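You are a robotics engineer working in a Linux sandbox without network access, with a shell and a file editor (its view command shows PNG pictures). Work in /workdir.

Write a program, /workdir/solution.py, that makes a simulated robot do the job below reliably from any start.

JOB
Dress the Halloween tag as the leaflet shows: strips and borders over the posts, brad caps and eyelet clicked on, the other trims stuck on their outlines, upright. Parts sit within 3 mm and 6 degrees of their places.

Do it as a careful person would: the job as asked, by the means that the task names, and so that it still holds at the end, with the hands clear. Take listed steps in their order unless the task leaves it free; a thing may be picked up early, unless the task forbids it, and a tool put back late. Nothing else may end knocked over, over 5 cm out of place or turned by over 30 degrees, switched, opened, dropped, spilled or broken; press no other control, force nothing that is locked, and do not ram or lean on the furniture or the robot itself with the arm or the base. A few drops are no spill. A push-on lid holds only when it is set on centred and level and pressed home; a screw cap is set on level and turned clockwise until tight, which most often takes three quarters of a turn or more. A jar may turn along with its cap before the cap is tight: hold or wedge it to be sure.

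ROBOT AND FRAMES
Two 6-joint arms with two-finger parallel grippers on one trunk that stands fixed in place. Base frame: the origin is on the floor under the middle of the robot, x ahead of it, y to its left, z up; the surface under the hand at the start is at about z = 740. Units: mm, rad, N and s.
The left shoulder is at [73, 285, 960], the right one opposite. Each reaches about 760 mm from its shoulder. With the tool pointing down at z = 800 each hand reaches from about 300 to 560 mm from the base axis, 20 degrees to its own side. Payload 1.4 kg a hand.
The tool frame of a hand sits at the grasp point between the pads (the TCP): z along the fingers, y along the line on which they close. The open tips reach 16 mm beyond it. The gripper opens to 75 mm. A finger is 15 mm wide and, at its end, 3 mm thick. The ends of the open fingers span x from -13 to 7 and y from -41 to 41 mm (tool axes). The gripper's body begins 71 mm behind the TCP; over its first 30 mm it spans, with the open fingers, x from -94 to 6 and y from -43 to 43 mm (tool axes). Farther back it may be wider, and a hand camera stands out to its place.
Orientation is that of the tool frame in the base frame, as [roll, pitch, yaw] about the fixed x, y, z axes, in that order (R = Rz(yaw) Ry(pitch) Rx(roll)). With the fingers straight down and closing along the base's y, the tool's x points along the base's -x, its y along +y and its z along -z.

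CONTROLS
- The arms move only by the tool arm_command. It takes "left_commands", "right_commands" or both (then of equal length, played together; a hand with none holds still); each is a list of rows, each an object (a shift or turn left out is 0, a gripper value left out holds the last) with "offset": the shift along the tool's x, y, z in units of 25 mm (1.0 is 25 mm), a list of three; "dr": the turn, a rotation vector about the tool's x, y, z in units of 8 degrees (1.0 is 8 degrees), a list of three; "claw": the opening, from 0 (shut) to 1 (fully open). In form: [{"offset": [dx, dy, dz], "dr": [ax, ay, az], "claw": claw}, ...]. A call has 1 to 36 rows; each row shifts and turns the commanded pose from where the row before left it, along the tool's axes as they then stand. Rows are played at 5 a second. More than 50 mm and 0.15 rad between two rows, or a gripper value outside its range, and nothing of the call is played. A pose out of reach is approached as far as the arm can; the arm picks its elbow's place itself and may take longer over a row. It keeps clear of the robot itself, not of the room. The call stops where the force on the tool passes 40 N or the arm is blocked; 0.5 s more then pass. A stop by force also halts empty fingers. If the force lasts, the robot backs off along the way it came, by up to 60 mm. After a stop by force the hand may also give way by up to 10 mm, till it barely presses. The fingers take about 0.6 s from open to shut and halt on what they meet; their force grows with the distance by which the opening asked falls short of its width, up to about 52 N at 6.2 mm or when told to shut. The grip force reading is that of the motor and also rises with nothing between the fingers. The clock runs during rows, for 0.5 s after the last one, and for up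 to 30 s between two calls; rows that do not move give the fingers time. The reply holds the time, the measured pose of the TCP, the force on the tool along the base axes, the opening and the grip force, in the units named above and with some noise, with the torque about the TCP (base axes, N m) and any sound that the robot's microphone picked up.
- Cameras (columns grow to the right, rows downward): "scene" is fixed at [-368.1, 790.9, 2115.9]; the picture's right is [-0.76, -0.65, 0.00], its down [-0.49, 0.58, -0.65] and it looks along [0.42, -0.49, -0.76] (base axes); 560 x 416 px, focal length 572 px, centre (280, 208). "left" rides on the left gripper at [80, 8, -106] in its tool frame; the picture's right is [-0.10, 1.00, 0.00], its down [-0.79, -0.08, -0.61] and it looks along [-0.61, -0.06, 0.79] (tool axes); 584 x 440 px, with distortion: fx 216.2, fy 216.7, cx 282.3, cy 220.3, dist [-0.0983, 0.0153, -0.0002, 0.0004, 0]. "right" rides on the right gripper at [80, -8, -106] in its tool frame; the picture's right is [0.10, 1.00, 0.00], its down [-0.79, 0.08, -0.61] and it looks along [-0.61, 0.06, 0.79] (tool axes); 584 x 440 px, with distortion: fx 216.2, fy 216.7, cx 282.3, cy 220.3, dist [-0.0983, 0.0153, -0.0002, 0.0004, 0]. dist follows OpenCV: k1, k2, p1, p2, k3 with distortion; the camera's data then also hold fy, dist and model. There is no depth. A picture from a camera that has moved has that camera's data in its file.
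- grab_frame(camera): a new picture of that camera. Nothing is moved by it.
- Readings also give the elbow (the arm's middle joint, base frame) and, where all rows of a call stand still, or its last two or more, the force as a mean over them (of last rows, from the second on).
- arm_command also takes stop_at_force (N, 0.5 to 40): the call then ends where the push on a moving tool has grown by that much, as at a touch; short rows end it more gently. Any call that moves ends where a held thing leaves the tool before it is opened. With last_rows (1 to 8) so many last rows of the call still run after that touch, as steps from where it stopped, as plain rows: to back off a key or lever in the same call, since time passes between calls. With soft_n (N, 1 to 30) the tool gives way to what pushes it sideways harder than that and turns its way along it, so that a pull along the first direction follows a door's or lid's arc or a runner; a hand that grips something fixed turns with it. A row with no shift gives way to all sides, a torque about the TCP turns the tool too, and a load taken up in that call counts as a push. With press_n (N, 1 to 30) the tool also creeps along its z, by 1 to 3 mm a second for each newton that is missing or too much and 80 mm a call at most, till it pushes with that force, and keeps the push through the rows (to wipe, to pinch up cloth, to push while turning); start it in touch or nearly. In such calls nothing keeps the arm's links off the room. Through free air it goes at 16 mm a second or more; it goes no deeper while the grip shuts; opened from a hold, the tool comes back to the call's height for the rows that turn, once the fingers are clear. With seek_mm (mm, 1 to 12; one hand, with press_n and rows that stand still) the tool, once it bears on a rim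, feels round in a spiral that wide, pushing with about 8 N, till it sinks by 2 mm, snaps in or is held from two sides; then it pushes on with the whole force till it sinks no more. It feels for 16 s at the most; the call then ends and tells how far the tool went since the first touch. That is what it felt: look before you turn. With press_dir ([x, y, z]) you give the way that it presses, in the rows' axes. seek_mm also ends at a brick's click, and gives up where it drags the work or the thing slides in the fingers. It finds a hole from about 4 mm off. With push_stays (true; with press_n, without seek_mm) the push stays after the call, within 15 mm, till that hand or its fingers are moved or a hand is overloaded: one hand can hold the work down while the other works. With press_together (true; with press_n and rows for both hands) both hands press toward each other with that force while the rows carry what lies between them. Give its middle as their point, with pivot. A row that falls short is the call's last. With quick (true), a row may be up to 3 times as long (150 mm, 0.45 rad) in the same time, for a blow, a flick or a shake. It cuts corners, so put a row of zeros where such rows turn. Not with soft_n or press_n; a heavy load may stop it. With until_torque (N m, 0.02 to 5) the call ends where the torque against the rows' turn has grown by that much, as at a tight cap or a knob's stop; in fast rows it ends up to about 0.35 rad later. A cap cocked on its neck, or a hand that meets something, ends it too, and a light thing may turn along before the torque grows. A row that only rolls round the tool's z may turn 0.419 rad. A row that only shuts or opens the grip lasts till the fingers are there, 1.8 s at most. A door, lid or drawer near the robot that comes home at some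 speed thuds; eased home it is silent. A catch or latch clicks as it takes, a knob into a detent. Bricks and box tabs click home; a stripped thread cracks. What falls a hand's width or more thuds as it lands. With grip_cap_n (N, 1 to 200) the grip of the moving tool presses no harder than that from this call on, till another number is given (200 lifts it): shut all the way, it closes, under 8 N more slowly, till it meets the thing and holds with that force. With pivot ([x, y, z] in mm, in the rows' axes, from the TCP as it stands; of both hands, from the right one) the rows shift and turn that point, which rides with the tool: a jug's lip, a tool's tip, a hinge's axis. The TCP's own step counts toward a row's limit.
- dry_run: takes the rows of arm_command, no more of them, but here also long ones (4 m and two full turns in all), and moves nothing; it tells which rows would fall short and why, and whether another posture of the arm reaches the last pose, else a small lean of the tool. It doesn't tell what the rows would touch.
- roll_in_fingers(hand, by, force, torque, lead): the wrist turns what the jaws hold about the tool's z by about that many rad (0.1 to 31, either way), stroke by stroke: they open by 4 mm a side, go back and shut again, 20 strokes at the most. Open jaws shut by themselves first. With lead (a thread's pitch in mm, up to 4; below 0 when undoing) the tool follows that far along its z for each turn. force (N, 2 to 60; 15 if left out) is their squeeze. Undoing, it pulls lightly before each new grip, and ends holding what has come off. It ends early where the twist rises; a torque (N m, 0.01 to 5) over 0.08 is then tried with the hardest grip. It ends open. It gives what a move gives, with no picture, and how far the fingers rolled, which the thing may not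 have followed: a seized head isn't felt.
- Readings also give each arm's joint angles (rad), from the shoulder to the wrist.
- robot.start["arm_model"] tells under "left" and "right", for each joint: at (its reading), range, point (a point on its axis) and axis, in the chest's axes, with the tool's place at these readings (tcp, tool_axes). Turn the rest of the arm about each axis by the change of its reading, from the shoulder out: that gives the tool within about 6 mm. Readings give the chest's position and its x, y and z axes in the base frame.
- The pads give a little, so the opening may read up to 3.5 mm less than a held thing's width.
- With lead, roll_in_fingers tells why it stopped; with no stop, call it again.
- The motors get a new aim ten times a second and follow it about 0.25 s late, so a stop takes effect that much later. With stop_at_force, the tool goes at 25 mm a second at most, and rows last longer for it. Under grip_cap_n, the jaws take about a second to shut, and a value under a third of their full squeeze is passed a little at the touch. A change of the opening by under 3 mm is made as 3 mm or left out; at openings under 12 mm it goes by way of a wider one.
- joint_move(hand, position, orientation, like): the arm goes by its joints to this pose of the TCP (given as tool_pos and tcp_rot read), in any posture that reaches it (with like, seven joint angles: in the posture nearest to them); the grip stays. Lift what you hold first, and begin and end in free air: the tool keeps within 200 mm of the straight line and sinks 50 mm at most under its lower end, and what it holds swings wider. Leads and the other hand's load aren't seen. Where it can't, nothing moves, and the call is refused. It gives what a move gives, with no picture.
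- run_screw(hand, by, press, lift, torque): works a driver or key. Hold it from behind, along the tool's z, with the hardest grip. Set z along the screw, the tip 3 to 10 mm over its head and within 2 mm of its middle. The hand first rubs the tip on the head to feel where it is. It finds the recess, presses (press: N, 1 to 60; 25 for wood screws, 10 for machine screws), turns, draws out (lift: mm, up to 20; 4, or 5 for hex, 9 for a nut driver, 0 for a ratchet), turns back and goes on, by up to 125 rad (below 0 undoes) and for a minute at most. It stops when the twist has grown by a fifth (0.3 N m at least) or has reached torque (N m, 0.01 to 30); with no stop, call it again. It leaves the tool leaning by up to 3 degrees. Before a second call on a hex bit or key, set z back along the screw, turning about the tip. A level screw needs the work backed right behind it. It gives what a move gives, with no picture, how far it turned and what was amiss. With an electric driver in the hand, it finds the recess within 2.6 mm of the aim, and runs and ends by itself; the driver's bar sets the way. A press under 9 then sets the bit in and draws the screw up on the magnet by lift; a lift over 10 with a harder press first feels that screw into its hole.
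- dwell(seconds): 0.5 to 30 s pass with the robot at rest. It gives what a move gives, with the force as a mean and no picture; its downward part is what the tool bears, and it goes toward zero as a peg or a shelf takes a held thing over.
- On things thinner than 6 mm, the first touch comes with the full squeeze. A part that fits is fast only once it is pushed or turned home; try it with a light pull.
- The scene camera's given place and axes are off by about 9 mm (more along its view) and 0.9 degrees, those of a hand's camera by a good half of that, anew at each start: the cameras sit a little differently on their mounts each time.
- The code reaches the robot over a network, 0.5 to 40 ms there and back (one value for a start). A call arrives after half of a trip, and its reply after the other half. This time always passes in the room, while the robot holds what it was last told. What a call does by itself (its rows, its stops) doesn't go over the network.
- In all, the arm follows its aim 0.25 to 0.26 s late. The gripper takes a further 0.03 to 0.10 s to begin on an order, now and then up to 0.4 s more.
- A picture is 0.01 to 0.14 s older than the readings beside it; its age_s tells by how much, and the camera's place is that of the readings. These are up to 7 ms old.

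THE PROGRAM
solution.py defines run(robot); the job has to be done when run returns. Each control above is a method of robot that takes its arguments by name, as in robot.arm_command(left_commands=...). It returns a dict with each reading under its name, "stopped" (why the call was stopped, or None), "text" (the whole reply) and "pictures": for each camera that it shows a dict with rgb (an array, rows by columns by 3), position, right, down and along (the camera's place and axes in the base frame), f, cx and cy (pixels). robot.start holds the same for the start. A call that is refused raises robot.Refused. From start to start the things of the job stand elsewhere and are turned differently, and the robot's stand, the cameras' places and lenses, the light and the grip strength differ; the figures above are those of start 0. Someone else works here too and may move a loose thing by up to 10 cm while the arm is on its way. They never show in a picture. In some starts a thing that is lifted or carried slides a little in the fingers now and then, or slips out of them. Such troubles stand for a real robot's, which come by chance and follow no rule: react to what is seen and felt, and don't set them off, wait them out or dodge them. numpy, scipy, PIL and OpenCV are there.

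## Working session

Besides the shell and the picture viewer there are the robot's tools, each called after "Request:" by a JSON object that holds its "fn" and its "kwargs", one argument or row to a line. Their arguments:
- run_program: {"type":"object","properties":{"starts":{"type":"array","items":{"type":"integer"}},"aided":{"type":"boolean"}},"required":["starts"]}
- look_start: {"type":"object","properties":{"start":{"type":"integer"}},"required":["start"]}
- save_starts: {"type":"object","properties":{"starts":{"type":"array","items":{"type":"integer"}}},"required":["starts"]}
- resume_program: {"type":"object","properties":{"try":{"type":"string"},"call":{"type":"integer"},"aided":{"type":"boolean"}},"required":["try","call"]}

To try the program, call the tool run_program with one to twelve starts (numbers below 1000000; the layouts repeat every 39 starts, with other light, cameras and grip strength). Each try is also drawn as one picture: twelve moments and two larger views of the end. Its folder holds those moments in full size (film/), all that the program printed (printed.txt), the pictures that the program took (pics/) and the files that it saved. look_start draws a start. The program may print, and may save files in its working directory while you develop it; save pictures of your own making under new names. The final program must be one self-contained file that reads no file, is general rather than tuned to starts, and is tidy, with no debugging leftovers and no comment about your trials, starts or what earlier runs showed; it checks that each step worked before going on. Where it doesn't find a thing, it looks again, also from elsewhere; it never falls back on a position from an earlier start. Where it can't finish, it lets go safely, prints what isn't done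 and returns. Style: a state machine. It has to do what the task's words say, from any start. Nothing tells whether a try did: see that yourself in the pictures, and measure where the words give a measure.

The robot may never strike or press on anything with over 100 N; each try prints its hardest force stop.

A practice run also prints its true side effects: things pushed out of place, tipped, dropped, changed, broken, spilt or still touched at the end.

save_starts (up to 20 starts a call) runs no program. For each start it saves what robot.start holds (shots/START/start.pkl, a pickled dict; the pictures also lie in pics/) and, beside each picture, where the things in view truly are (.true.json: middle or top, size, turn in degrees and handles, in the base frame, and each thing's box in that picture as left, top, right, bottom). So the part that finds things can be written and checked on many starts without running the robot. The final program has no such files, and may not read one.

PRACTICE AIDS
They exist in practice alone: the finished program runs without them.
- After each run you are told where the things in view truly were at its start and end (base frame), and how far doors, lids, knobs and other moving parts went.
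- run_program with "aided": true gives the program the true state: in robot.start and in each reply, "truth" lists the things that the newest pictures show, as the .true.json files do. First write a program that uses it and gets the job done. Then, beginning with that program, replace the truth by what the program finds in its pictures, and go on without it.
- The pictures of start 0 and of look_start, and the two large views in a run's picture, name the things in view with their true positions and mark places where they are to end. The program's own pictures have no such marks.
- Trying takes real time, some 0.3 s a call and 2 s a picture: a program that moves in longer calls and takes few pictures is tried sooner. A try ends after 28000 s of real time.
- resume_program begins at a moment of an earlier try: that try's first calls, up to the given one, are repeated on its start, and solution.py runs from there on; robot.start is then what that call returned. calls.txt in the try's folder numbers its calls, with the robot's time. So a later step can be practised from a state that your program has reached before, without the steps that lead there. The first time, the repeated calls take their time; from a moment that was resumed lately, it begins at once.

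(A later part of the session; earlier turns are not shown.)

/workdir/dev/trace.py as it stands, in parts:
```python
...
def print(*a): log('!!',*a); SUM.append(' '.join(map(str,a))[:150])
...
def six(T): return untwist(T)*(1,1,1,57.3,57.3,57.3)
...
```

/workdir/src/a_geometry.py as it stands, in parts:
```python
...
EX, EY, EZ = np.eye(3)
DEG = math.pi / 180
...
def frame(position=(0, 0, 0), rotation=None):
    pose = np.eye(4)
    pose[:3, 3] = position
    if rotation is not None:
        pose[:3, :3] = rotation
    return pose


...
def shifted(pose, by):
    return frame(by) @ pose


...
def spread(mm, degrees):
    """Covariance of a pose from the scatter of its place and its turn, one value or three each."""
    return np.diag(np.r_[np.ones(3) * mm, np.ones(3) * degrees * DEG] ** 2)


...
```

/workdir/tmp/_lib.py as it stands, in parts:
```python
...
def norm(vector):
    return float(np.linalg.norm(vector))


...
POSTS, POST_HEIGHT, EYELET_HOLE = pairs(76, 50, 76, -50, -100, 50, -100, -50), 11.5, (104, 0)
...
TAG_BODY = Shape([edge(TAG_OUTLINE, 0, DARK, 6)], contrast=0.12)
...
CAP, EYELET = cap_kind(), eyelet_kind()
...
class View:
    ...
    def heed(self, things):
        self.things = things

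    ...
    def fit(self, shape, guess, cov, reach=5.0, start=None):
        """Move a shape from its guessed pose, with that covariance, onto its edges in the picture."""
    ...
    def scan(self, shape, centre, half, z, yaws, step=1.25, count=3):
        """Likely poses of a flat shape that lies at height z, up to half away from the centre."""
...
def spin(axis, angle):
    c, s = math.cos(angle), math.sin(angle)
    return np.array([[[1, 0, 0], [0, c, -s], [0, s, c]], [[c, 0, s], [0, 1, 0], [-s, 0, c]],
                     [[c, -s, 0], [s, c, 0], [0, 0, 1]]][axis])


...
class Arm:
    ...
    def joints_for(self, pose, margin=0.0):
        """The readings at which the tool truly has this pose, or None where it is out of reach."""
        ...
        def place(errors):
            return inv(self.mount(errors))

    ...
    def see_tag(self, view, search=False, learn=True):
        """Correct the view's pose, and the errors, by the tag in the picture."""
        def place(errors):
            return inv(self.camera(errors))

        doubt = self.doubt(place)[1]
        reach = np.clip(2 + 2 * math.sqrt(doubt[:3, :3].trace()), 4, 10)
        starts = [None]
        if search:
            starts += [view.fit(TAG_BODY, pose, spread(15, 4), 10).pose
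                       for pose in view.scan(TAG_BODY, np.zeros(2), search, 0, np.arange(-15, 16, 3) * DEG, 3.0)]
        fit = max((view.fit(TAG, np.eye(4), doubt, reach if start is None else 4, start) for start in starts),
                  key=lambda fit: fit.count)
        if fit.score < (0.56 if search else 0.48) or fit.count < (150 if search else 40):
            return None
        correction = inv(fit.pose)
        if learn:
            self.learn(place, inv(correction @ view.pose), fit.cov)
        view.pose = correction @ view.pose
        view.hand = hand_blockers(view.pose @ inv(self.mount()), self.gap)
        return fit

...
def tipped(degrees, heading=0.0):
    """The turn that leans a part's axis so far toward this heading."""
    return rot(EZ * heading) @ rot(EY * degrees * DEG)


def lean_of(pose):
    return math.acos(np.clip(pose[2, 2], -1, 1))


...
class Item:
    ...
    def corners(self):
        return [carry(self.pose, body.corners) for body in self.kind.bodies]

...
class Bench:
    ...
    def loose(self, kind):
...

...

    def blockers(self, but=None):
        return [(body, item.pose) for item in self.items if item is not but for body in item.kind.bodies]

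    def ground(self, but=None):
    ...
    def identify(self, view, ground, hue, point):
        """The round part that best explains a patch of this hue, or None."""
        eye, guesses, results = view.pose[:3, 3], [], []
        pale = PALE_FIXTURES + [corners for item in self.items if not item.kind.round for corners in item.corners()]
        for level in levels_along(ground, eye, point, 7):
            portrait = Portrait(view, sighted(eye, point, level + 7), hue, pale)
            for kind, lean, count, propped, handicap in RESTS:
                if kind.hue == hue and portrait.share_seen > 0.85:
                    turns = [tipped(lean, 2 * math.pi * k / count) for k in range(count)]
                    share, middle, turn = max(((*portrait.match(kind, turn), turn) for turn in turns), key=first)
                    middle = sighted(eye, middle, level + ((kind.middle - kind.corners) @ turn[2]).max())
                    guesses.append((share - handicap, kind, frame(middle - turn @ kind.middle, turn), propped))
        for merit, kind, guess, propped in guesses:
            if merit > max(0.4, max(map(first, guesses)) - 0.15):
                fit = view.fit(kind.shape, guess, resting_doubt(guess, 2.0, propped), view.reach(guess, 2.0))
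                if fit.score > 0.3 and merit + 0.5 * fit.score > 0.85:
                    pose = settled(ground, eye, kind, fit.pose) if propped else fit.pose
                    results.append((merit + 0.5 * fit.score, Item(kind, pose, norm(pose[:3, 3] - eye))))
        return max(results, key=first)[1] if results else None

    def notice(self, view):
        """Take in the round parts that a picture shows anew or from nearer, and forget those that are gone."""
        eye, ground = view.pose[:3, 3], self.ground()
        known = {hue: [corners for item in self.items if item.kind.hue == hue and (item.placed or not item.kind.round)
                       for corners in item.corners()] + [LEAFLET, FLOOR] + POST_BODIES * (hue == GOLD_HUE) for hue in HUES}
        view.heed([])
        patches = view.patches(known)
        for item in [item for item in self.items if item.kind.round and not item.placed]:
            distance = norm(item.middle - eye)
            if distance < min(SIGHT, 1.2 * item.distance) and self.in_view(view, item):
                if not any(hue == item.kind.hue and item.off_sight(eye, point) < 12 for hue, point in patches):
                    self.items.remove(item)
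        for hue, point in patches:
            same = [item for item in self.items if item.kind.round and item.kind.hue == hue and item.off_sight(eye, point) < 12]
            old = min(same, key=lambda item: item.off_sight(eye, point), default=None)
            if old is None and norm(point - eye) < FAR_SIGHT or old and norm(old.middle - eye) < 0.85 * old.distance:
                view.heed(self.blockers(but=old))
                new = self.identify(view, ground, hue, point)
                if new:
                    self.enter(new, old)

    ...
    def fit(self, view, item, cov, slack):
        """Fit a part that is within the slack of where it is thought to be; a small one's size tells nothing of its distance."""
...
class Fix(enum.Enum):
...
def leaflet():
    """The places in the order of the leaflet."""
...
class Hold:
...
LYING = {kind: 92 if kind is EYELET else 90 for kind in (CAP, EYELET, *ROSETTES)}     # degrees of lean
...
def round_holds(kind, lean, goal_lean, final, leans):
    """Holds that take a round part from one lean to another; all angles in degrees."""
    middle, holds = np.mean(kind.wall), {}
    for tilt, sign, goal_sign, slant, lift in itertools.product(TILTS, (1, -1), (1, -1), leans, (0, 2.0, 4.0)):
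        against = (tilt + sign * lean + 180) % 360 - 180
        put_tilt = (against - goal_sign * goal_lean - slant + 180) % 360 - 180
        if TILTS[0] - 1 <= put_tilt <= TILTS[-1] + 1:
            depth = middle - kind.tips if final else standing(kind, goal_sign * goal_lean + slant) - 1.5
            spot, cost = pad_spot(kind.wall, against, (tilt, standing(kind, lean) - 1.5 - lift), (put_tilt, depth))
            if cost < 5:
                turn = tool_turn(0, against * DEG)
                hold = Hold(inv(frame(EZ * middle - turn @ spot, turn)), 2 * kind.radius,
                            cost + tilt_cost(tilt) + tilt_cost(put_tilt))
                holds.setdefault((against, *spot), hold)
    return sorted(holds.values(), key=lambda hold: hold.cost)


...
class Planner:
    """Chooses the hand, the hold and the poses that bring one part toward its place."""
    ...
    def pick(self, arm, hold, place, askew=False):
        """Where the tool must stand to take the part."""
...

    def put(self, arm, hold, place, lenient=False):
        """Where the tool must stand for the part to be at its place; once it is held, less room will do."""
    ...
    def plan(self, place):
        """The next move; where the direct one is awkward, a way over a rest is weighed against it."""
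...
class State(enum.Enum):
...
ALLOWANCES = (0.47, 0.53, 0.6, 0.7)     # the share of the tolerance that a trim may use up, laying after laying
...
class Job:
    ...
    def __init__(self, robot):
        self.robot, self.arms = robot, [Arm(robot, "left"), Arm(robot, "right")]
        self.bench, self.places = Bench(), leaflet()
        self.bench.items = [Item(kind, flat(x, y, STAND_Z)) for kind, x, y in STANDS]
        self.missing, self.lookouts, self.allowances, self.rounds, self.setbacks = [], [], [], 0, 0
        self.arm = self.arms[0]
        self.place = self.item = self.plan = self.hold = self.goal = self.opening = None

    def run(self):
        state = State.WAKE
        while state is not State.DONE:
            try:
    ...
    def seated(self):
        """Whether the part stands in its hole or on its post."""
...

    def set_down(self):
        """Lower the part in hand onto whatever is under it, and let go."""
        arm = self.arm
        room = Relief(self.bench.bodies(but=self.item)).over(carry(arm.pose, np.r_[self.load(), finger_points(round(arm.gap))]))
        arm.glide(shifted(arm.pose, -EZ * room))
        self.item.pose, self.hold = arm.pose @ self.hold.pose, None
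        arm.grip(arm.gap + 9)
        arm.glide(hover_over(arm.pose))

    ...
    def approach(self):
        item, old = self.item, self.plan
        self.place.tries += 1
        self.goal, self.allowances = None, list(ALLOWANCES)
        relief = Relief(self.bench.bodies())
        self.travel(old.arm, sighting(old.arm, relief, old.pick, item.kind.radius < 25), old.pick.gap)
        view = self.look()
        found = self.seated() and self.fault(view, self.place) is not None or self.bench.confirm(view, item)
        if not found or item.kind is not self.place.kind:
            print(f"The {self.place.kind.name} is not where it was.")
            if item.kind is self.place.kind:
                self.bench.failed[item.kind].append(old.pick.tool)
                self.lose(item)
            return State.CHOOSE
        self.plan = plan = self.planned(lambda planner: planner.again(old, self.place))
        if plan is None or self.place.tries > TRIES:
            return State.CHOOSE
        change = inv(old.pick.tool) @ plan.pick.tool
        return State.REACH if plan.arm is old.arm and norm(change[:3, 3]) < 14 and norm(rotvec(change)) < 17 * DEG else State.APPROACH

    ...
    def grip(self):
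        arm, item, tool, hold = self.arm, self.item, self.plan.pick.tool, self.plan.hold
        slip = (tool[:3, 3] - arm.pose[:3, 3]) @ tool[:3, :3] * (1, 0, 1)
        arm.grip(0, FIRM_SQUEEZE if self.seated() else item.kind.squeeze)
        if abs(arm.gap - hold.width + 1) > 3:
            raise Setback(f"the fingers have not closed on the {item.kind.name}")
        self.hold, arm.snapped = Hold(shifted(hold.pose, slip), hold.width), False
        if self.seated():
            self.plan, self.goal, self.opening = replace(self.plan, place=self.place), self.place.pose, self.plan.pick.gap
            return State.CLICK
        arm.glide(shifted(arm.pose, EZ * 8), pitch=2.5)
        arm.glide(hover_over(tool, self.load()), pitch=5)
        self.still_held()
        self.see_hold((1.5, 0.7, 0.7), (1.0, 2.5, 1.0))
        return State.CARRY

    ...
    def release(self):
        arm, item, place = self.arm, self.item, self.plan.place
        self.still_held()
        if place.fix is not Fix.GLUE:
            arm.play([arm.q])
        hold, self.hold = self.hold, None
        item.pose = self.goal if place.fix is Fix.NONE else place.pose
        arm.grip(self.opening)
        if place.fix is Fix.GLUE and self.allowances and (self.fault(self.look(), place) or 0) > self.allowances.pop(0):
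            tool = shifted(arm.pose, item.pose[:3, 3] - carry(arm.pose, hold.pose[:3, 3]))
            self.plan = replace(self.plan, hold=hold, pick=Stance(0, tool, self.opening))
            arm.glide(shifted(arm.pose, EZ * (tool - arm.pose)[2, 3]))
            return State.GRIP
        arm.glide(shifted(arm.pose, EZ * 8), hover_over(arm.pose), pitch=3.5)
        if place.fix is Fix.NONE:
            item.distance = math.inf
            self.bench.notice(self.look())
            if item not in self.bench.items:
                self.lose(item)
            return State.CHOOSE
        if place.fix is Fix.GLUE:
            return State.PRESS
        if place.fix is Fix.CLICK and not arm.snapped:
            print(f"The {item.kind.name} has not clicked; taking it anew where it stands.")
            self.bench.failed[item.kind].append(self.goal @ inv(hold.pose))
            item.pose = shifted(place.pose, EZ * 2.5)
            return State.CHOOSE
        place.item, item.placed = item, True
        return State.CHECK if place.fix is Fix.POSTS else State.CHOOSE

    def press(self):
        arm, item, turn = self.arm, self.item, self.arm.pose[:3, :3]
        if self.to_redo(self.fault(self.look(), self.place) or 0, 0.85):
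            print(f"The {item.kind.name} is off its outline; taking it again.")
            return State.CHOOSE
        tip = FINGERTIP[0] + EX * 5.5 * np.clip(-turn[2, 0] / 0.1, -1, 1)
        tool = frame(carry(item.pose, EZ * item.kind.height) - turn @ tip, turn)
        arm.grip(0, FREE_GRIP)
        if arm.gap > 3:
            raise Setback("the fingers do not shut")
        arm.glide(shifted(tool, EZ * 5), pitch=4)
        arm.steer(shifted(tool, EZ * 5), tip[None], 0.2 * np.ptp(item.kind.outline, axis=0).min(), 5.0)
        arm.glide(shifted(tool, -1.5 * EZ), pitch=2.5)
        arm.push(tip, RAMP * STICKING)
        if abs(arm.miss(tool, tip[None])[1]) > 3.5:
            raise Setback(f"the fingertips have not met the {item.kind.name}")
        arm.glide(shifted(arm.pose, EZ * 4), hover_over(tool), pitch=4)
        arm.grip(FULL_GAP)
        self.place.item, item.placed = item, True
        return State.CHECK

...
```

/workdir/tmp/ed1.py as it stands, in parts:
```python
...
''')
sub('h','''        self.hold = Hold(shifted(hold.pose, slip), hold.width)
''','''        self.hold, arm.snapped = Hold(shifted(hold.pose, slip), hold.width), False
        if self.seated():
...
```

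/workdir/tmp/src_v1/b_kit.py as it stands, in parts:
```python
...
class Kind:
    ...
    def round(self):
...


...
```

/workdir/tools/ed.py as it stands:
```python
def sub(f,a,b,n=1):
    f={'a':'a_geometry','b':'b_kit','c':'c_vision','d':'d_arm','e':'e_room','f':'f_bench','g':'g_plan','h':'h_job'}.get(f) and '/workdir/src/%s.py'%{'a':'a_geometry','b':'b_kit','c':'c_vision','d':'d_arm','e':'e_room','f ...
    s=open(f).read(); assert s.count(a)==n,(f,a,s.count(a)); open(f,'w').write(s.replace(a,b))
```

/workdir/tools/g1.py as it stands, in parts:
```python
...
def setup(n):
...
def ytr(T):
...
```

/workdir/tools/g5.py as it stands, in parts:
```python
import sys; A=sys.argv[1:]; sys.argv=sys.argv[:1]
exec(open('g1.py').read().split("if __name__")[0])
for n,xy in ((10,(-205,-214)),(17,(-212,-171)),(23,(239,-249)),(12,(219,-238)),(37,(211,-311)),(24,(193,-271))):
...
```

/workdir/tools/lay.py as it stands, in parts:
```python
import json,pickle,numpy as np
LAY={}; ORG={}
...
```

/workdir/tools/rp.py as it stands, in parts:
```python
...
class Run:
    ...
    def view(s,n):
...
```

```bash
cd /workdir && cat src/c_vision.py | sed -n 1,330p
```

```text
# ---------------------------------------------------------------- pictures and pose fitting

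SAMPLES = np.arange(-6, 7)
STEP_FILTER = -SAMPLES * np.exp(-SAMPLES ** 2 / 4.5)
STEP_FILTER /= STEP_FILTER[:6].sum()
LINE_FILTER = (1 - SAMPLES ** 2 / 5) * np.exp(-SAMPLES ** 2 / 10)
LINE_FILTER = (LINE_FILTER - LINE_FILTER.mean()) / 2.5
DISC = cv2.getStructuringElement(cv2.MORPH_ELLIPSE, (5, 5))
SOFT, BLOOM = 1.3, 0.4      # pixels: how much more hues are blurred, and how far edges may seem to grow
LUMA = np.float32([0.299, 0.587, 0.114])
BOARD_HUE = np.array([0.32, 0.43])
BOARD_SPOTS = np.array([(x, y, BOARD_Z) for x in range(-170, 141, 20) for y in range(-320, 321, 20) if abs(y) > 120 or x < -130])


@dataclass
class Fit:
    pose: np.ndarray        # in the tag's frame
    cov: np.ndarray         # in the thing's own axes
    score: float            # share of the probes in view that found their edge
    count: int              # how many did
    weakest: float = 0.0    # that share among those that face along x, or along y

    @property
    def sure(self):
        return self.score > 0.45 and self.weakest > 0.35 and self.count >= 15


class View:
    """One picture of a hand camera, with the camera's place and what stands in its way."""

    def __init__(self, picture):
        self.rgb = np.asarray(picture["rgb"], np.float32)
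        self.focal = np.array([picture["f"], picture.get("fy", picture["f"])])
        self.centre = np.array([picture["cx"], picture["cy"]]) - 0.5
        self.dist = np.array(picture.get("dist", np.zeros(5)), float)
        self.pose, self.anchored = np.eye(4), False     # anchored: the tag has told the pose
        self.hand, self.things = [], []                 # bodies with their poses

    def heed(self, things):
        self.things = things

    def project(self, points):
        local = carry(inv(self.pose), points)
        xy = local[..., :2] / np.maximum(local[..., 2:], 1.0)
        x, y = xy[..., :1], xy[..., 1:]
        r2 = np.minimum(x * x + y * y, 9)
        k1, k2, p1, p2, k3 = self.dist
        xy = xy * (1 + r2 * (k1 + r2 * (k2 + r2 * k3)))
        xy += np.concatenate([2 * p1 * x * y + p2 * (r2 + 2 * x * x), 2 * p2 * x * y + p1 * (r2 + 2 * y * y)], -1)
        return np.where(local[..., 2:] > 5, xy * self.focal + self.centre, -1e4)

    def rays(self, pixels):
        matrix = np.array([[self.focal[0], 0, self.centre[0]], [0, self.focal[1], self.centre[1]], [0, 0, 1]])
        xy = cv2.undistortPointsIter(np.reshape(pixels, (-1, 1, 2)).astype(float), matrix, self.dist,
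                                     None, None, (3, 20, 1e-6)).reshape(-1, 2)
        return unit(at_height(xy, 1) @ self.pose[:3, :3].T)

    def on_plane(self, pixels, z):
        eye, rays = self.pose[:3, 3], self.rays(pixels)
        return eye + rays * ((z - eye[2]) / np.minimum(rays[:, 2], -1e-3))[:, None]

    def reach(self, pose, mm):
        """How many pixels to search for a thing that may be so far from this pose."""
        point = pose[:3, 3]
        return np.clip(mm * np.linalg.norm(self.project(point + np.eye(3)) - self.project(point), ord=2), 2.5, 9)

    def layers(self):
        """The colours, and what must be added to make the brightness as blurred as the camera makes the hues."""
        luma = self.rgb @ LUMA
        return np.dstack([self.rgb, cv2.GaussianBlur(luma, (0, 0), SOFT) - luma])

    def sample(self, pixels, soft=False):
        pixels = np.asarray(pixels, np.float32)
        values = cv2.remap(self.layers, pixels.reshape(len(pixels), -1, 2), None, cv2.INTER_CUBIC,
                           borderMode=cv2.BORDER_REPLICATE).reshape(*pixels.shape[:-1], 4)
        return values[..., :3] + values[..., 3:] * soft

    def sees(self, points, margin=1.0):
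        pixels = self.project(points)
        seen = (pixels > 4).all(1) & (pixels < np.array(self.rgb.shape[1::-1]) - 5).all(1)
        eye = self.pose[:3, 3]
        rays = unit(points - eye)
        for solid, pose in self.hand + self.things:
            toward = carry(pose, solid.centre) - eye
            near = seen & ((rays @ toward) ** 2 > toward @ toward - (solid.radius + 2 * margin) ** 2)
            if near.any():
                back = inv(pose)
                seen[near] = ~solid.hides(carry(back, eye), carry(back, points[near]), margin)
        return seen

    def silhouette(self, solid, pose):
        """Probes round the outline that a convex body shows."""
        pixels = self.project(carry(pose, solid.corners))
        local = carry(inv(self.pose) @ pose, solid.corners)
        if (local[:, 2] < 5).any():
            return NO_PROBES
        order = cv2.convexHull((local[:, :2] / local[:, 2:]).astype(np.float32), returnPoints=False).ravel()
        order = np.r_[order, order[0]]
        corners = solid.corners[order]
        run = np.r_[0, np.cumsum(np.linalg.norm(np.diff(pixels[order], axis=0), axis=1))]
        count = int(np.clip(run[-1] / 3, 16, 160))
        marks = (np.arange(count) + 0.5) / count * run[-1]
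        points = np.stack([np.interp(marks, run, corners[:, k]) for k in range(3)], 1)
        along = unit(np.diff(corners, axis=0))[np.searchsorted(run, marks) - 1]
        outward = unit(np.cross(along, points - carry(inv(pose), self.pose[:3, 3])))
        return probe_rows(points, along, outward, solid.tint)

    def probes(self, shape, pose):
        """The shape's probes that this picture should show."""
        eye = carry(inv(pose), self.pose[:3, 3])
        rim = shape.rim.copy()
        rim[((eye - rim[:, :3]) * rim[:, 6:9]).sum(1) > 0, 2] = shape.foot
        groups = [rim, shape.marks[shape.marks[:, 2] < eye[2]] if shape.facing_up else shape.marks]
        if eye[2] < -0.35 * norm(eye):
            groups.append(shape.beneath)
        for solid in shape.solids:
            rows = self.silhouette(solid, pose)
            for other in shape.solids:
                if other is not solid:
                    rows = rows[~other.hides(eye, rows[:, :3], 0.3 if other.tint is solid.tint else -0.3)]
            groups.append(rows)
        rows = np.concatenate(groups)
        return rows[self.sees(carry(pose, rows[:, :3]))] if len(rows) else rows

    def measure(self, rows, pose, reach):
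        """Look for each probe's edge across its line, up to reach pixels away.

        Gives the offsets in pixels, their rates of change with the pose and with the blooming
        of edges, the contrasts, and which probes were fit to be used.
        """
        points, turn = carry(pose, rows[:, :3]), pose[:3, :3]
        pixels = self.project(points)
        rate = np.stack([self.project(points + 0.05 * axis) - pixels for axis in turn.T], -1) / 0.05
        along = unit(np.einsum("nij,nj->ni", rate, rows[:, 3:6]))
        across = np.c_[along[:, 1], -along[:, 0]]
        scale = np.einsum("ni,nij,nj->n", across, rate, rows[:, 6:9])
        across *= np.sign(scale)[:, None]
        width, room = rows[:, 12] * abs(scale), rows[:, 13] * abs(scale)
        pitch = np.maximum(np.maximum(0.5, width / 5), reach / 12)
        half = int(math.ceil(reach / max(0.5, reach / 12))) + 1
        offsets = np.arange(-half - 6, half + 7) * pitch[:, None]
        line = pixels[:, None] + offsets[..., None] * across[:, None]
        hue_only = abs(rows[:, 9:12].sum(1))[:, None, None] < 0.1
        profile = sum(self.sample(line + side * along[:, None], hue_only) for side in (-0.8, 0, 0.8)) / 3 + 12
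        signal = np.log(np.maximum(profile, 1)) if reach > 3 else profile / profile.mean(1, keepdims=True)
        windows = np.lib.stride_tricks.sliding_window_view(signal, 13, 1)
        change = np.einsum("nsck,nk->nsc", windows, np.where(rows[:, 12:13] > 0, LINE_FILTER, STEP_FILTER))
        answer = np.einsum("nsc,nc->ns", change, rows[:, 9:12])
        glare = profile[:, 6:-6].min(2).max(1) > 205
        either = np.maximum(answer, change.mean(2) * 0.7)
        answer = np.where((glare & (rows[:, 9] > 0))[:, None], either, answer)
        left, middle, right, offsets = answer[:, :-2], answer[:, 1:-1], answer[:, 2:], offsets[:, 7:-7]
        peaks = (middle >= left) & (middle > right) & (abs(offsets) <= np.minimum(reach + 0.5, room)[:, None])
        merit = np.where(peaks, middle * np.exp(-0.5 * (offsets / reach) ** 2), -1)
        pick = np.arange(len(rows)), merit.argmax(1)
        bend = np.minimum(left[pick] - 2 * middle[pick] + right[pick], -1e-9)
        offset = offsets[pick] + pitch * np.clip(0.5 * (left[pick] - right[pick]) / bend, -1, 1)
        gradient = np.einsum("ni,nij->nj", across, rate)
        usable = room >= min(reach, 8)
        contrast = np.where((merit[pick] > 0) & usable, middle[pick], 0)
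        return offset, np.c_[gradient, np.cross(rows[:, :3], gradient), width == 0], contrast, usable

    def fit(self, shape, guess, cov, reach=5.0, start=None):
        """Move a shape from its guessed pose, with that covariance, onto its edges in the picture."""
        pose, prior = guess if start is None else start, np.linalg.inv(block_diag(cov, BLOOM ** 2))
        reaches = np.geomspace(reach, 1.5, 2 + int(2.2 * math.log(reach / 1.5)))
        for reach in reaches:
            rows = self.probes(shape, pose)
            if len(rows) < 6:
                return Fit(guess, cov, 0.0, 0)
            offset, rate, contrast, usable = self.measure(rows, pose, reach)
            trust = np.clip(contrast / shape.contrast - 0.5, 0, 1)
            moved, step = np.r_[untwist(inv(guess) @ pose), 0], np.zeros(7)
            for slack in np.geomspace(reach, max(0.3, reach / 6), 5):
                miss = offset - rate @ step
                weight = trust / (1 + (miss / slack) ** 2) ** 2
                weight *= min(1, 60 / (weight.sum() + 1e-9)) / max(0.35, reach / 5) ** 2
                known = prior + rate.T @ (rate * weight[:, None])
                step = np.linalg.solve(known, rate.T @ (weight * offset) - prior @ moved)
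            pose = pose @ twist(step[:6])
        found = (abs(offset - rate @ step) < 0.8) & (contrast > shape.contrast * 0.7)
        facing = rows[:, 6:8] ** 2
        return Fit(pose, np.linalg.inv(known)[:6, :6], found.sum() / max(usable.sum(), 1), int(found.sum()),
                   ((found @ facing + 1) / (usable @ facing + 1)).min())

    def best_fit(self, shape, guess, cov, reach):
        """The best of the fits from the guess and from poses that are a little off it."""
        def merit(fit):
            moved = untwist(inv(guess) @ fit.pose)
            return (fit.score + fit.weakest / 2) * min(fit.count, 30) - 0.25 * moved @ np.linalg.solve(cov, moved)

        points, steps = self.probes(shape, guess)[:, :3], 1.2 * np.linalg.cholesky(cov).T
        pixels, starts = self.project(carry(guess, points)), [guess]
        for start in (guess @ twist(step) for step in (*steps, *-steps)):
            starts += [start] * bool((abs(self.project(carry(start, points)) - pixels) > 2).any())
        return max([self.fit(shape, guess, cov, reach), *(self.fit(shape, guess, cov, 2.3, start) for start in starts)], key=merit)

    def section(self, plane, half, step):
        """A square of the x-y plane of this pose as a picture in log colour, and where it is in view."""
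        count = 4 * int(half / step / 4 + 1)
        axis = np.arange(-count, count + 1, 4) * step
        coarse = carry(plane, at_height(np.stack(np.meshgrid(axis, axis, indexing="ij"), -1).reshape(-1, 2), 0))
        layers = np.c_[self.project(coarse), self.sees(coarse, 2.0)].reshape(len(axis), -1, 3).astype(np.float32)
        layers = cv2.warpAffine(layers, np.eye(2, 3) * 4, (2 * count + 1,) * 2)
        return np.log(np.maximum(self.sample(layers[..., :2]), 0) + 12), layers[..., 2] > 0.99

    def shadow(self, plane, size, step, bodies):
        """The cells of such a section in which these bodies show."""
        mask, back = np.zeros((size, size), np.uint8), inv(plane)
        eye = carry(back, self.pose[:3, 3])
        for corners in bodies:
            corners = carry(back, corners)
            cells = (eye + (corners - eye) / np.maximum(1 - corners[:, 2:] / eye[2], 0.05))[:, :2] / step + size // 2
            cv2.fillConvexPoly(mask, cv2.convexHull(np.round(cells[:, ::-1] * 8).astype(np.int32)), 1, shift=3)
        return mask

    def scan(self, shape, centre, half, z, yaws, step=1.25, count=3):
        """Likely poses of a flat shape that lies at height z, up to half away from the centre."""
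        rows = np.r_[shape.marks, shape.rim]
        rows = rows[::1 + len(rows) // 130]
        border = int(np.linalg.norm(rows[:, :2], axis=1).max() / step) + 2
        image, seen = self.section(flat(*centre[:2], z + rows[:, 2].max()), half + border * step, step)
        size = len(image) - 2 * border

        @functools.lru_cache(None)
        def slopes(tint):
            level = cv2.GaussianBlur(image @ np.float32(tint), (0, 0), 0.8)
            return np.gradient(level)

        @functools.lru_cache(None)
        def answer(tint, heading):
            along_x, along_y = slopes(tint)
            steep = np.hypot(along_x, along_y) + 1e-6
            facing = -(along_x * math.cos(heading * math.pi / 8) + along_y * math.sin(heading * math.pi / 8)) / steep
            value = np.maximum(facing, 0) ** 4 * np.minimum(steep / (0.3 * shape.contrast), 1) ** 2
            return np.where(seen, cv2.dilate(value, np.ones((3, 3))), np.float32(0.4))

        scores = np.zeros((len(yaws), size, size), np.float32)
        for score, yaw in zip(scores, yaws):
            cells = np.round(rows[:, :3] @ rot(EZ * yaw).T / step).astype(int) + border
            headings = np.round((np.arctan2(rows[:, 7], rows[:, 6]) + yaw) * 8 / math.pi).astype(int) % 16
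            for (i, j, _), heading, tint in zip(cells, headings, rows[:, 9:12]):
                score += answer(tuple(tint), heading)[i:i + size, j:j + size]
        best, poses = cv2.GaussianBlur(scores.max(0), (0, 0), 0.7) / len(rows), []
        while len(poses) < count and best.max() > 0.5:
            i, j = np.unravel_index(best.argmax(), best.shape)
            poses.append(flat(*(centre[:2] + (np.array([i, j]) - size // 2) * step), z, yaws[scores[:, i, j].argmax()]))
            cv2.circle(best, (int(j), int(i)), int(12 / step), 0, -1)
        return poses

    def board_hue(self):
        points = BOARD_SPOTS[self.sees(BOARD_SPOTS, 3.0)]
        if len(points) <= 20:
            return BOARD_HUE
        return np.median(-np.diff(np.log(np.maximum(self.sample(self.project(points)), 0) + 12)), 0)

    def likeness(self, image, hue):
        """How far each cell of a section has this hue, from -1 to 1."""
        chroma, along = -np.diff(image) - self.board_hue, unit(hue) / norm(hue)
        return np.float32(np.clip((chroma @ along - 1.3 * abs(chroma @ (along[::-1] * (1, -1))) - 0.22) / 0.15, -1, 1))

    def patches(self, known):
        """Small patches of each hue, off the bodies known to have it: the hue and a point on the line of sight."""
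        plane, step, found = flat(0, -130, 0), 2.5, []
        image, seen = self.section(plane, 480, step)
        for hue, bodies in known.items():
            free = cv2.dilate(self.shadow(plane, len(image), step, bodies), np.ones((3, 3))) == 0
            mask = cv2.morphologyEx(np.float32(seen & free & (self.likeness(image, hue) > 0.3)), cv2.MORPH_CLOSE, DISC)
            level = cv2.GaussianBlur(mask, (0, 0), 2.4) - cv2.GaussianBlur(mask, (0, 0), 8)
            for cell in np.argwhere((level > 0.22) & (level == cv2.dilate(level, np.ones((7, 7))))):
                found.append((hue, carry(plane, (*(cell - len(image) // 2) * step, 0))))
        return found


class Portrait:
    """A square of a picture, faced straight on, that is compared with how round parts would look there."""

    STEP, PLAY = 0.8, 9

    def __init__(self, view, point, hue, pale_bodies):
        toward = unit(view.pose[:3, 3] - point)
        across = unit(np.cross(view.pose[:3, 1], toward))
        self.view, self.plane = view, frame(point, np.array([across, np.cross(toward, across), toward]).T)
        image, seen = view.section(self.plane, 31, self.STEP)
        image, self.size = cv2.GaussianBlur(image, (0, 0), 0.7), len(image)
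        middle = np.s_[self.size // 2 - 10:self.size // 2 + 11]
        self.share_seen = seen[middle, middle].mean()
        plain = seen & (view.shadow(self.plane, self.size, self.STEP, pale_bodies) == 0)
        yellow = image[..., 1] - image[..., 2]
        grey = plain * np.clip((np.percentile(yellow[plain] if plain.any() else yellow, 30) - yellow - 0.03) / 0.04, -1, 1)
        body = view.likeness(image, hue)
        spot = -body
        if hue == GOLD_HUE:
            hollow = cv2.morphologyEx(image[..., :2].mean(2), cv2.MORPH_BLACKHAT, np.ones((9, 9)))
            body, spot = cv2.morphologyEx(body, cv2.MORPH_CLOSE, DISC), 1 + 3 * np.clip((hollow - 0.2) / 0.2, -1, 1)
            spot = np.where(body > 0, spot, -2)
        self.evidence = np.float32(np.dstack([body, spot, 0.6 * grey]) * seen[..., None])

    def match(self, kind, turn):
        """The share of the part that is borne out when it is turned so, and where its middle then lies."""
        size, local = self.size - 2 * self.PLAY, self.plane[:3, :3].T @ turn
        solids = sorted(kind.shape.solids, key=lambda solid: (local @ solid.centre)[2])
        layers = [(solid.corners, 2 * (solid.tint is GREY)) for solid in solids]
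        spot = kind.shape.marks if local[2, 2] > 0.15 else kind.shape.beneath if local[2, 2] < -0.35 else NO_PROBES
        template = np.zeros((size, size, 3), np.uint8)
        for corners, layer in layers + [(spot[:, :3], 1)] * bool(len(spot)):
            cells = (corners - kind.middle) @ local[1::-1].T / self.STEP + size // 2
            cv2.fillConvexPoly(template, cv2.convexHull(np.round(cells * 8).astype(np.int32)), np.eye(3)[layer] * 255, cv2.LINE_AA, 3)
        template = cv2.erode(template, np.ones((2, 2))) / np.float32(255)
        scores = cv2.matchTemplate(self.evidence, template, cv2.TM_CCORR)
        cell = np.array(np.unravel_index(scores.argmax(), scores.shape))
        shift = (cell - self.PLAY + 0.5) * self.STEP
        return scores.max() * self.STEP ** 2 / (200 if kind.hue == GOLD_HUE else 420), carry(self.plane, (*shift, 0))
```

```bash
cd /workdir && grep -n "def unit" -A4 src/a_geometry.py && cat > tmp/e47.py <<'EOF'
from ed import sub
sub('d','''            starts += [view.fit(TAG_BODY, pose, spread(15, 4), 10).pose
                       for pose in view.scan(TAG_BODY, np.zeros(2), search, 0, np.arange(-15, 16, 3) * DEG, 3.0)]''',
'''            starts += [view.fit(TAG_BODY, pose, spread(15, 4), 10).pose for z in (0, 22, -22)
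                       for pose in view.scan(TAG_BODY, np.zeros(2), search, z, np.arange(-15, 16, 3) * DEG, 3.0)]''')
sub('h','''    def set_down(self):''','''    def tick_off(self):
        self.place.item, self.item.placed, self.arm.snapped = self.item, True, False

    def set_down(self):''')
sub('h','''        self.goal, self.allowances = None, list(ALLOWANCES)
''','''        self.goal, self.allowances, old.arm.snapped = None, list(ALLOWANCES), False
''')
sub('h','''        self.hold, arm.snapped = Hold(shifted(hold.pose, slip), hold.width), False
''','''        self.hold = Hold(shifted(hold.pose, slip), hold.width)
''')
sub('h','''            item.pose = shifted(place.pose, EZ * 2.5)
            return State.CHOOSE
        place.item, item.placed = item, True
''','''            item.pose = shifted(place.pose, EZ * 1.5)
            return State.CHOOSE
        self.tick_off()
''')
sub('h','''        self.place.item, item.placed = item, True
        return State.CHECK''','''        self.tick_off()
        return State.CHECK''')
sub('h','''        arm = self.arm
        if self.item and self.plan:
            putting''','''        arm = self.arm
        if arm.snapped and self.place.fix is Fix.CLICK and self.seated():
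            self.item.pose, self.hold = self.place.pose, None
            self.tick_off()
        elif self.item and self.plan:
            putting''')
sub('f','''    def blockers(self, but=None):
        return [(body, item.pose) for item in self.items if item is not but for body in item.kind.bodies]
''','''    def blockers(self, but=None, flat_too=True):
        return [(body, item.pose) for item in self.items if item is not but and (flat_too or item.kind.round)
                for body in item.kind.bodies]

    def used_up(self, kind):
        return sum(item.placed for item in self.items if item.kind is kind) == (len(POSTS) if kind is CAP else 1)
''')
sub('f','''                if kind.hue == hue and portrait.share_seen > 0.85:''','''                if kind.hue == hue and portrait.share_seen > 0.85 and not self.used_up(kind):''')
sub('f','''                view.heed(self.blockers(but=old))
''','''                view.heed(self.blockers(but=old, flat_too=False))
''')
sub('g','''    return sorted(holds.values(), key=lambda hold: hold.cost)
''','''    return sorted([*holds.values(), *end_holds(kind) * (lean == goal_lean == LYING[EYELET])], key=lambda hold: hold.cost)
''')
sub('g','''@functools.lru_cache(None)
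def round_holds(''','''def end_holds(kind):
    """Holds of a lying part by its two ends, for where no finger fits beside it."""
    low, high = kind.corners[:, 2].min(), kind.corners[:, 2].max()
    turns = [spin(0, side * math.pi / 2) for side in (1, -1)]
    return [Hold(frame(EZ * depth - turn @ EZ * (low + high) / 2, turn), high - low, depth - 3)
            for depth in (9.5, 11) for turn in turns]


@functools.lru_cache(None)
def round_holds(''')
EOF
PYTHONPATH=tools python tmp/e47.py && cd tools && cat lib.py | head -20 && python g1.py "[15]" v | tail -4; python -c "
from lay import LAY,ORG
import numpy as np
for n in range(39):
    for t in LAY[n]:
        if 'eye' in t['name']: print(n,(np.array(t['centre'])-ORG[n]).round(),ORG[n][:2],t['yaw'],t['tilt'])
"
```

```text
86:def unit(vector):
87-    vector = np.asarray(vector, float)
88-    return vector / (np.linalg.norm(vector, axis=-1, keepdims=True) + 1e-12)
89-
90-
import sys,glob,pickle,time
sys.path.insert(0,'/workdir/tools')
src=''.join(open(f).read() for f in sorted(glob.glob('/workdir/src/*.py')))
open('/workdir/tmp/_lib.py','w').write(src)
exec(compile(src,'/workdir/tmp/_lib.py','exec'))
np.set_printoptions(precision=2,suppress=True,linewidth=200)
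def save(f,im): cv2.imwrite(f,np.clip(im,0,255).astype(np.uint8)[...,::-1] if im.ndim==3 else np.clip(im,0,255).astype(np.uint8))
def draw(view,items,s=3,crop=None,reach=1.5):
    im=cv2.resize(np.clip(view.rgb,0,255).astype(np.uint8),None,fx=s,fy=s,interpolation=cv2.INTER_CUBIC); allp=[]
    for shape,pose in items:
        rows=view.probes(shape,pose)
        if not len(rows): continue
        off,_,con,us=view.measure(rows,pose,reach); px=view.project(carry(pose,rows[:,:3])); allp.append(px)
        for p,o,c,u in zip(px,off,con,us):
            col=(0,255,0) if abs(o)<.8 and c>shape.contrast*.7 else (255,0,0) if u else (0,128,255)
            cv2.circle(im,tuple(int(round(v)) for v in ((p+.5)*s-.5)*4),4,col,-1,cv2.LINE_AA,2)
    if crop is not None:
        if len(crop)==2:
            c=np.concatenate(allp).mean(0) if allp else (292,150); x0=int(np.clip(c[0]-crop[0]/2,0,584-crop[0])); y0=int(np.clip(c[1]-crop[1]/2,0,440-crop[1])); crop=(x0,y0,x0+crop[0],y0+crop[1])
        im=im[crop[1]*s:crop[3]*s,crop[0]*s:crop[2]*s].copy()
gree r c2.5 15/0/0>75/0/0 q3 1.96 1.40 gaps 14.000000000000004 11.000000000000004 costs 0.9 0.6 0.7 mid in tool [-0.5  0.  11.4] end [-59. -28.   0.] lean 0 t 0.1
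eyel r c13.0 12/0/0>30/0/0 q3 2.33 1.53 gaps 14.0 11.0 costs 0.7 0.7 0.6 mid in tool [-2.   0.   9.2] end [-16.54 -98.     4.57] lean 92 t 1.0
eyel l c10.6 -150/-33/0>-45/47/0 q3 1.19 1.94 gaps 14.0 7.0 costs 6.1 1.1 3.2 mid in tool [ 3.   0.  14.6] end [104.66  -0.66  -0.1 ] lean 12 t 0.1
15 [390.  35.] t 2/1.0 via(-16,-98,92) eyel r c13.0 12/0/0>30/0/0 | eyel l c10.6 -150/-33/0>-45/47/0
0 [-134. -299.    4.] [390. -15.] -168.0 92
1 [-151.  -28.    4.] [490. -15.] -45.0 92
2 [ -30. -367.   -4.] [490.  85.] -87.0 92
3 [-170. -103.    4.] [540. 135.] -3.0 92
4 [-131. -396.   -4.] [540. -15.] 147.0 92
5 [-112. -170.    4.] [490.  85.] -112.0 92
6 [-148. -397.   -4.] [440.  35.] 169.0 92
7 [-155.  -55.    4.] [490. -15.] 52.0 92
8 [-107. -280.    4.] [490.  35.] -180.0 92
9 [-164.   -3.    4.] [540. -15.] -90.0 92
10 [ -89. -186.    4.] [440. -65.] -13.0 92
11 [-211.  -65.   -4.] [440. -15.] 156.0 92
12 [-209. -208.   -4.] [540.  85.] 154.0 92
13 [-203. -271.   -4.] [490.  85.] -138.0 92
14 [-140.  107.    4.] [490.  35.] 120.0 92
15 [-192. -141.   -4.] [390.  35.] -168.0 92
16 [-106. -138.    4.] [540. -65.] 106.0 92
17 [ -92. -189.    4.] [390.  85.] -166.0 92
18 [-126. -391.   -4.] [390.  85.] -108.0 92
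19 [ 138. -281.    4.] [390. -15.] 162.0 92
20 [-183. -124.    2.] [540. 135.] 155.0 120
21 [ 140. -280.    4.] [440. -65.] 8.0 98
22 [  98. -364.   -4.] [440. -15.] -87.0 92
23 [  -5. -366.   -4.] [440.  35.] 134.0 92
24 [-211.   25.   -4.] [490.  35.] 107.0 92
25 [-103. -262.    4.] [540. -15.] 58.0 92
26 [ -99. -387.   -4.] [440. -15.] 148.0 92
27 [ 169. -260.   -4.] [440. -15.] 2.0 92
28 [ 103. -359.   -4.] [440. -15.] -132.0 92
29 [-136.   90.    4.] [490. -15.] -2.0 92
30 [-188. -324.    1.] [490.  35.] 149.0 113
31 [-211. -142.   -4.] [490.  35.] -101.0 92
32 [ -72. -375.   -4.] [390. -15.] 131.0 92
33 [-169. -352.   -4.] [390. -15.] -180.0 92
34 [ 165. -287.   -4.] [440.  35.] 6.0 92
35 [-211. -105.   -4.] [490.  35.] 110.0 92
36 [  58. -144.    4.] [440. 135.] -45.0 92
37 [ -52. -155.    4.] [490. -15.] 130.0 92
38 [-163.   21.    4.] [440.  85.] -33.0 92
```

```bash
cd /workdir/tools && cat > g7.py <<'EOF'
import sys; A=sys.argv[1:]; sys.argv=sys.argv[:1]
exec(open('g1.py').read().split("if __name__")[0])
for h in (-85,-90,-100):
    arms,B=setup(15)
    for p in leaflet()[:-1]:
        it=min(B.loose(p.kind),key=lambda i:norm(i.middle-p.pose[:3,3])); it.pose=p.pose; it.placed=True
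    it=B.loose(EYELET)[0]; R=tipped(92,h*DEG); it.pose=frame((-193,-130,-4.2),R)
    for m in (0.06,0.01):
        t=time.time(); P=Planner(arms,B,it,m); plan=P.plan(leaflet()[-1])
        print(h,m,'t %.1f'%(time.time()-t),plan and (plan.arm.side,round(plan.cost,1),ytr(plan.pick.tool),plan.pick.tool[:3,3],plan.pick.gap,plan.hold.width,six(plan.hold.pose) if 0 else plan.hold.pose[:3,3],plan.arm.joints_for(plan.pick.tool),plan.place.fix,plan.place.pose[:3,3],lean_of(plan.place.pose)/DEG, ytr(P.put(plan.arm,plan.hold,plan.place).tool)))
EOF
python g7.py; python g5.py "[23]" | cut -c1-400
```

```text
-85 0.06 t 0.7 None
-85 0.01 t 0.6 None
-90 0.06 t 0.3 ('right', np.float64(21.0), '0/-15/2', array([-190.15, -140.61,    6.06]), np.float64(43.5), np.float64(29.5), array([ 0.  , 10.25, 11.  ]), array([0.7 , 0.55, 2.2 , 0.57, 1.38, 0.68]), <Fix.NONE: 'set aside'>, array([-154.  , -130.  ,    4.27]), 92.0, '90/0/2')
-90 0.01 t 0.6 ('right', np.float64(21.0), '0/-15/2', array([-190.15, -140.61,    6.06]), np.float64(43.5), np.float64(29.5), array([ 0.  , 10.25, 11.  ]), array([0.7 , 0.55, 2.2 , 0.57, 1.38, 0.68]), <Fix.NONE: 'set aside'>, array([-154.  , -130.  ,    4.27]), 92.0, '90/0/2')
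-100 0.06 t 0.4 None
-100 0.01 t 0.5 None
10 0.06 t 0.3 ('right', np.float64(2.5), '75/0/0', 30.0, array([ 0.33,  0.21,  2.67,  0.26,  1.57, -0.98]), <Fix.NONE: 'set aside'>, array([ -20., -100.,    7.]), 180.0)
10 0.01 t 0.3 ('right', np.float64(2.5), '75/0/0', 30.0, array([ 0.33,  0.21,  2.67,  0.26,  1.57, -0.98]), <Fix.NONE: 'set aside'>, array([ -20., -100.,    7.]), 180.0)
17 0.06 t 0.6 ('right', np.float64(6.9), '0/-17/0', 30.0, array([0.8 , 0.58, 2.17, 0.6 , 1.36, 0.78]), <Fix.NONE: 'set aside'>, array([-150.,  -70.,   -5.]), 0.0)
17 0.01 t 0.1 ('left', np.float64(3.8), '0/-8/0', 30.0, array([1.13, 0.87, 1.53, 0.8 , 1.44, 1.12]), <Fix.CLICK: 'clicked on'>, array([76., 50.,  6.]), 0.0)
23 0.06 t 0.5 None
23 0.01 t 0.4 None
    right -33 -105/16(q0.67 r-44) 120/-16(q0.63 r-152)
    right -17 -105/16(q0.61 r-52) 120/-16(q0.58 r-133)
    right 28 -60/16(q0.47 r-132 nohover) -45/16(q0.69 r-108) -30/16(q0.72 r-89) -15/16(q0.62 r-63) 30/-16(q0.61 r-174) 45/-16(q0.72 r-174) 60/-16(q0.70 r-158) 75/-16(q0.49 r-132)
    right 34 -60/16(q0.63 r-131) -45/16(q0.88 r-111) -30/8(q0.70 r-112) -30/16(q0.97 r-84) -15/0(q0.57 r-156) 0/0(q0.71 r-175) 15/0(q0.72 r-161) 30/0(q0.58 r-152) 45/-8(q0.71 r-143) 45/-16(q0.97 r-144) 60/-16(q0.89 r-140) 75/-16(q0.65 r-119)
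    right 39 -60/16(q0.71 r-135) -45/8(q0.64 r-127) -45/16(q1.00 r-111) -30/0(q0.60 r-141) -15/0(q0.87 r-142) 0/0(q0.98 r-157) 15/0(q0.98 r-140) 30/0(q0.88 r-117) 45/0(q0.62 r-119) 60/-8(q0.66 r-108) 60/-16(q1.00 r-109) 75/-16(q0.73 r-104)
    right 44 -60/16(q0.76 r-136) -45/8(q0.80 r-128) -45/16(q1.08 r-111) -30/0(q0.85 r-135) -15/0(q1.07 r-129) 0/0(q1.16 r-135) 15/0(q1.16 r-116) 30/0(q1.07 r-99) 45/0(q0.86 r-75) 60/-8(q0.82 r-65) 60/-16(q1.09 r-68) 75/-16(q0.78 r-49)
    right 48 -60/16(q0.78 r-137) -45/0(q0.43 r-144 nohover) -30/0(q0.98 r-130) -15/0(q1.19 r-125) 0/0(q1.28 r-118) 15/0(q1.28 r-99) 30/0(q1.19 r-80) 45/0(q1.00 r-61) 60/0(q0.50 r-43) 75/-16(q0.81 r-51)
12 0.06 t 0.5 None
12 0.01 t 0.4 None
37 0.06 t 0.0 ('right', np.float64(6.7), '0/44/0', 30.0, array([-0.05,  1.21,  0.98,  0.19,  1.54, -0.03]), <Fix.CLICK: 'clicked on'>, array([76., 50.,  6.]), 0.0)
37 0.01 t 0.0 ('right', np.float64(6.7), '0/44/0', 30.0, array([-0.05,  1.21,  0.98,  0.19,  1.54, -0.03]), <Fix.CLICK: 'clicked on'>, array([76., 50.,  6.]), 0.0)
24 0.06 t 0.1 ('right', np.float64(6.7), '0/44/0', 30.0, array([0.12, 1.14, 1.12, 0.12, 1.65, 0.09]), <Fix.CLICK: 'clicked on'>, array([76., 50.,  6.]), 0.0)
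24 0.01 t 0.1 ('right', np.float64(6.7), '0/44/0', 30.0, array([0.12, 1.14, 1.12, 0.12, 1.65, 0.09]), <Fix.CLICK: 'clicked on'>, array([76., 50.,  6.]), 0.0)
```

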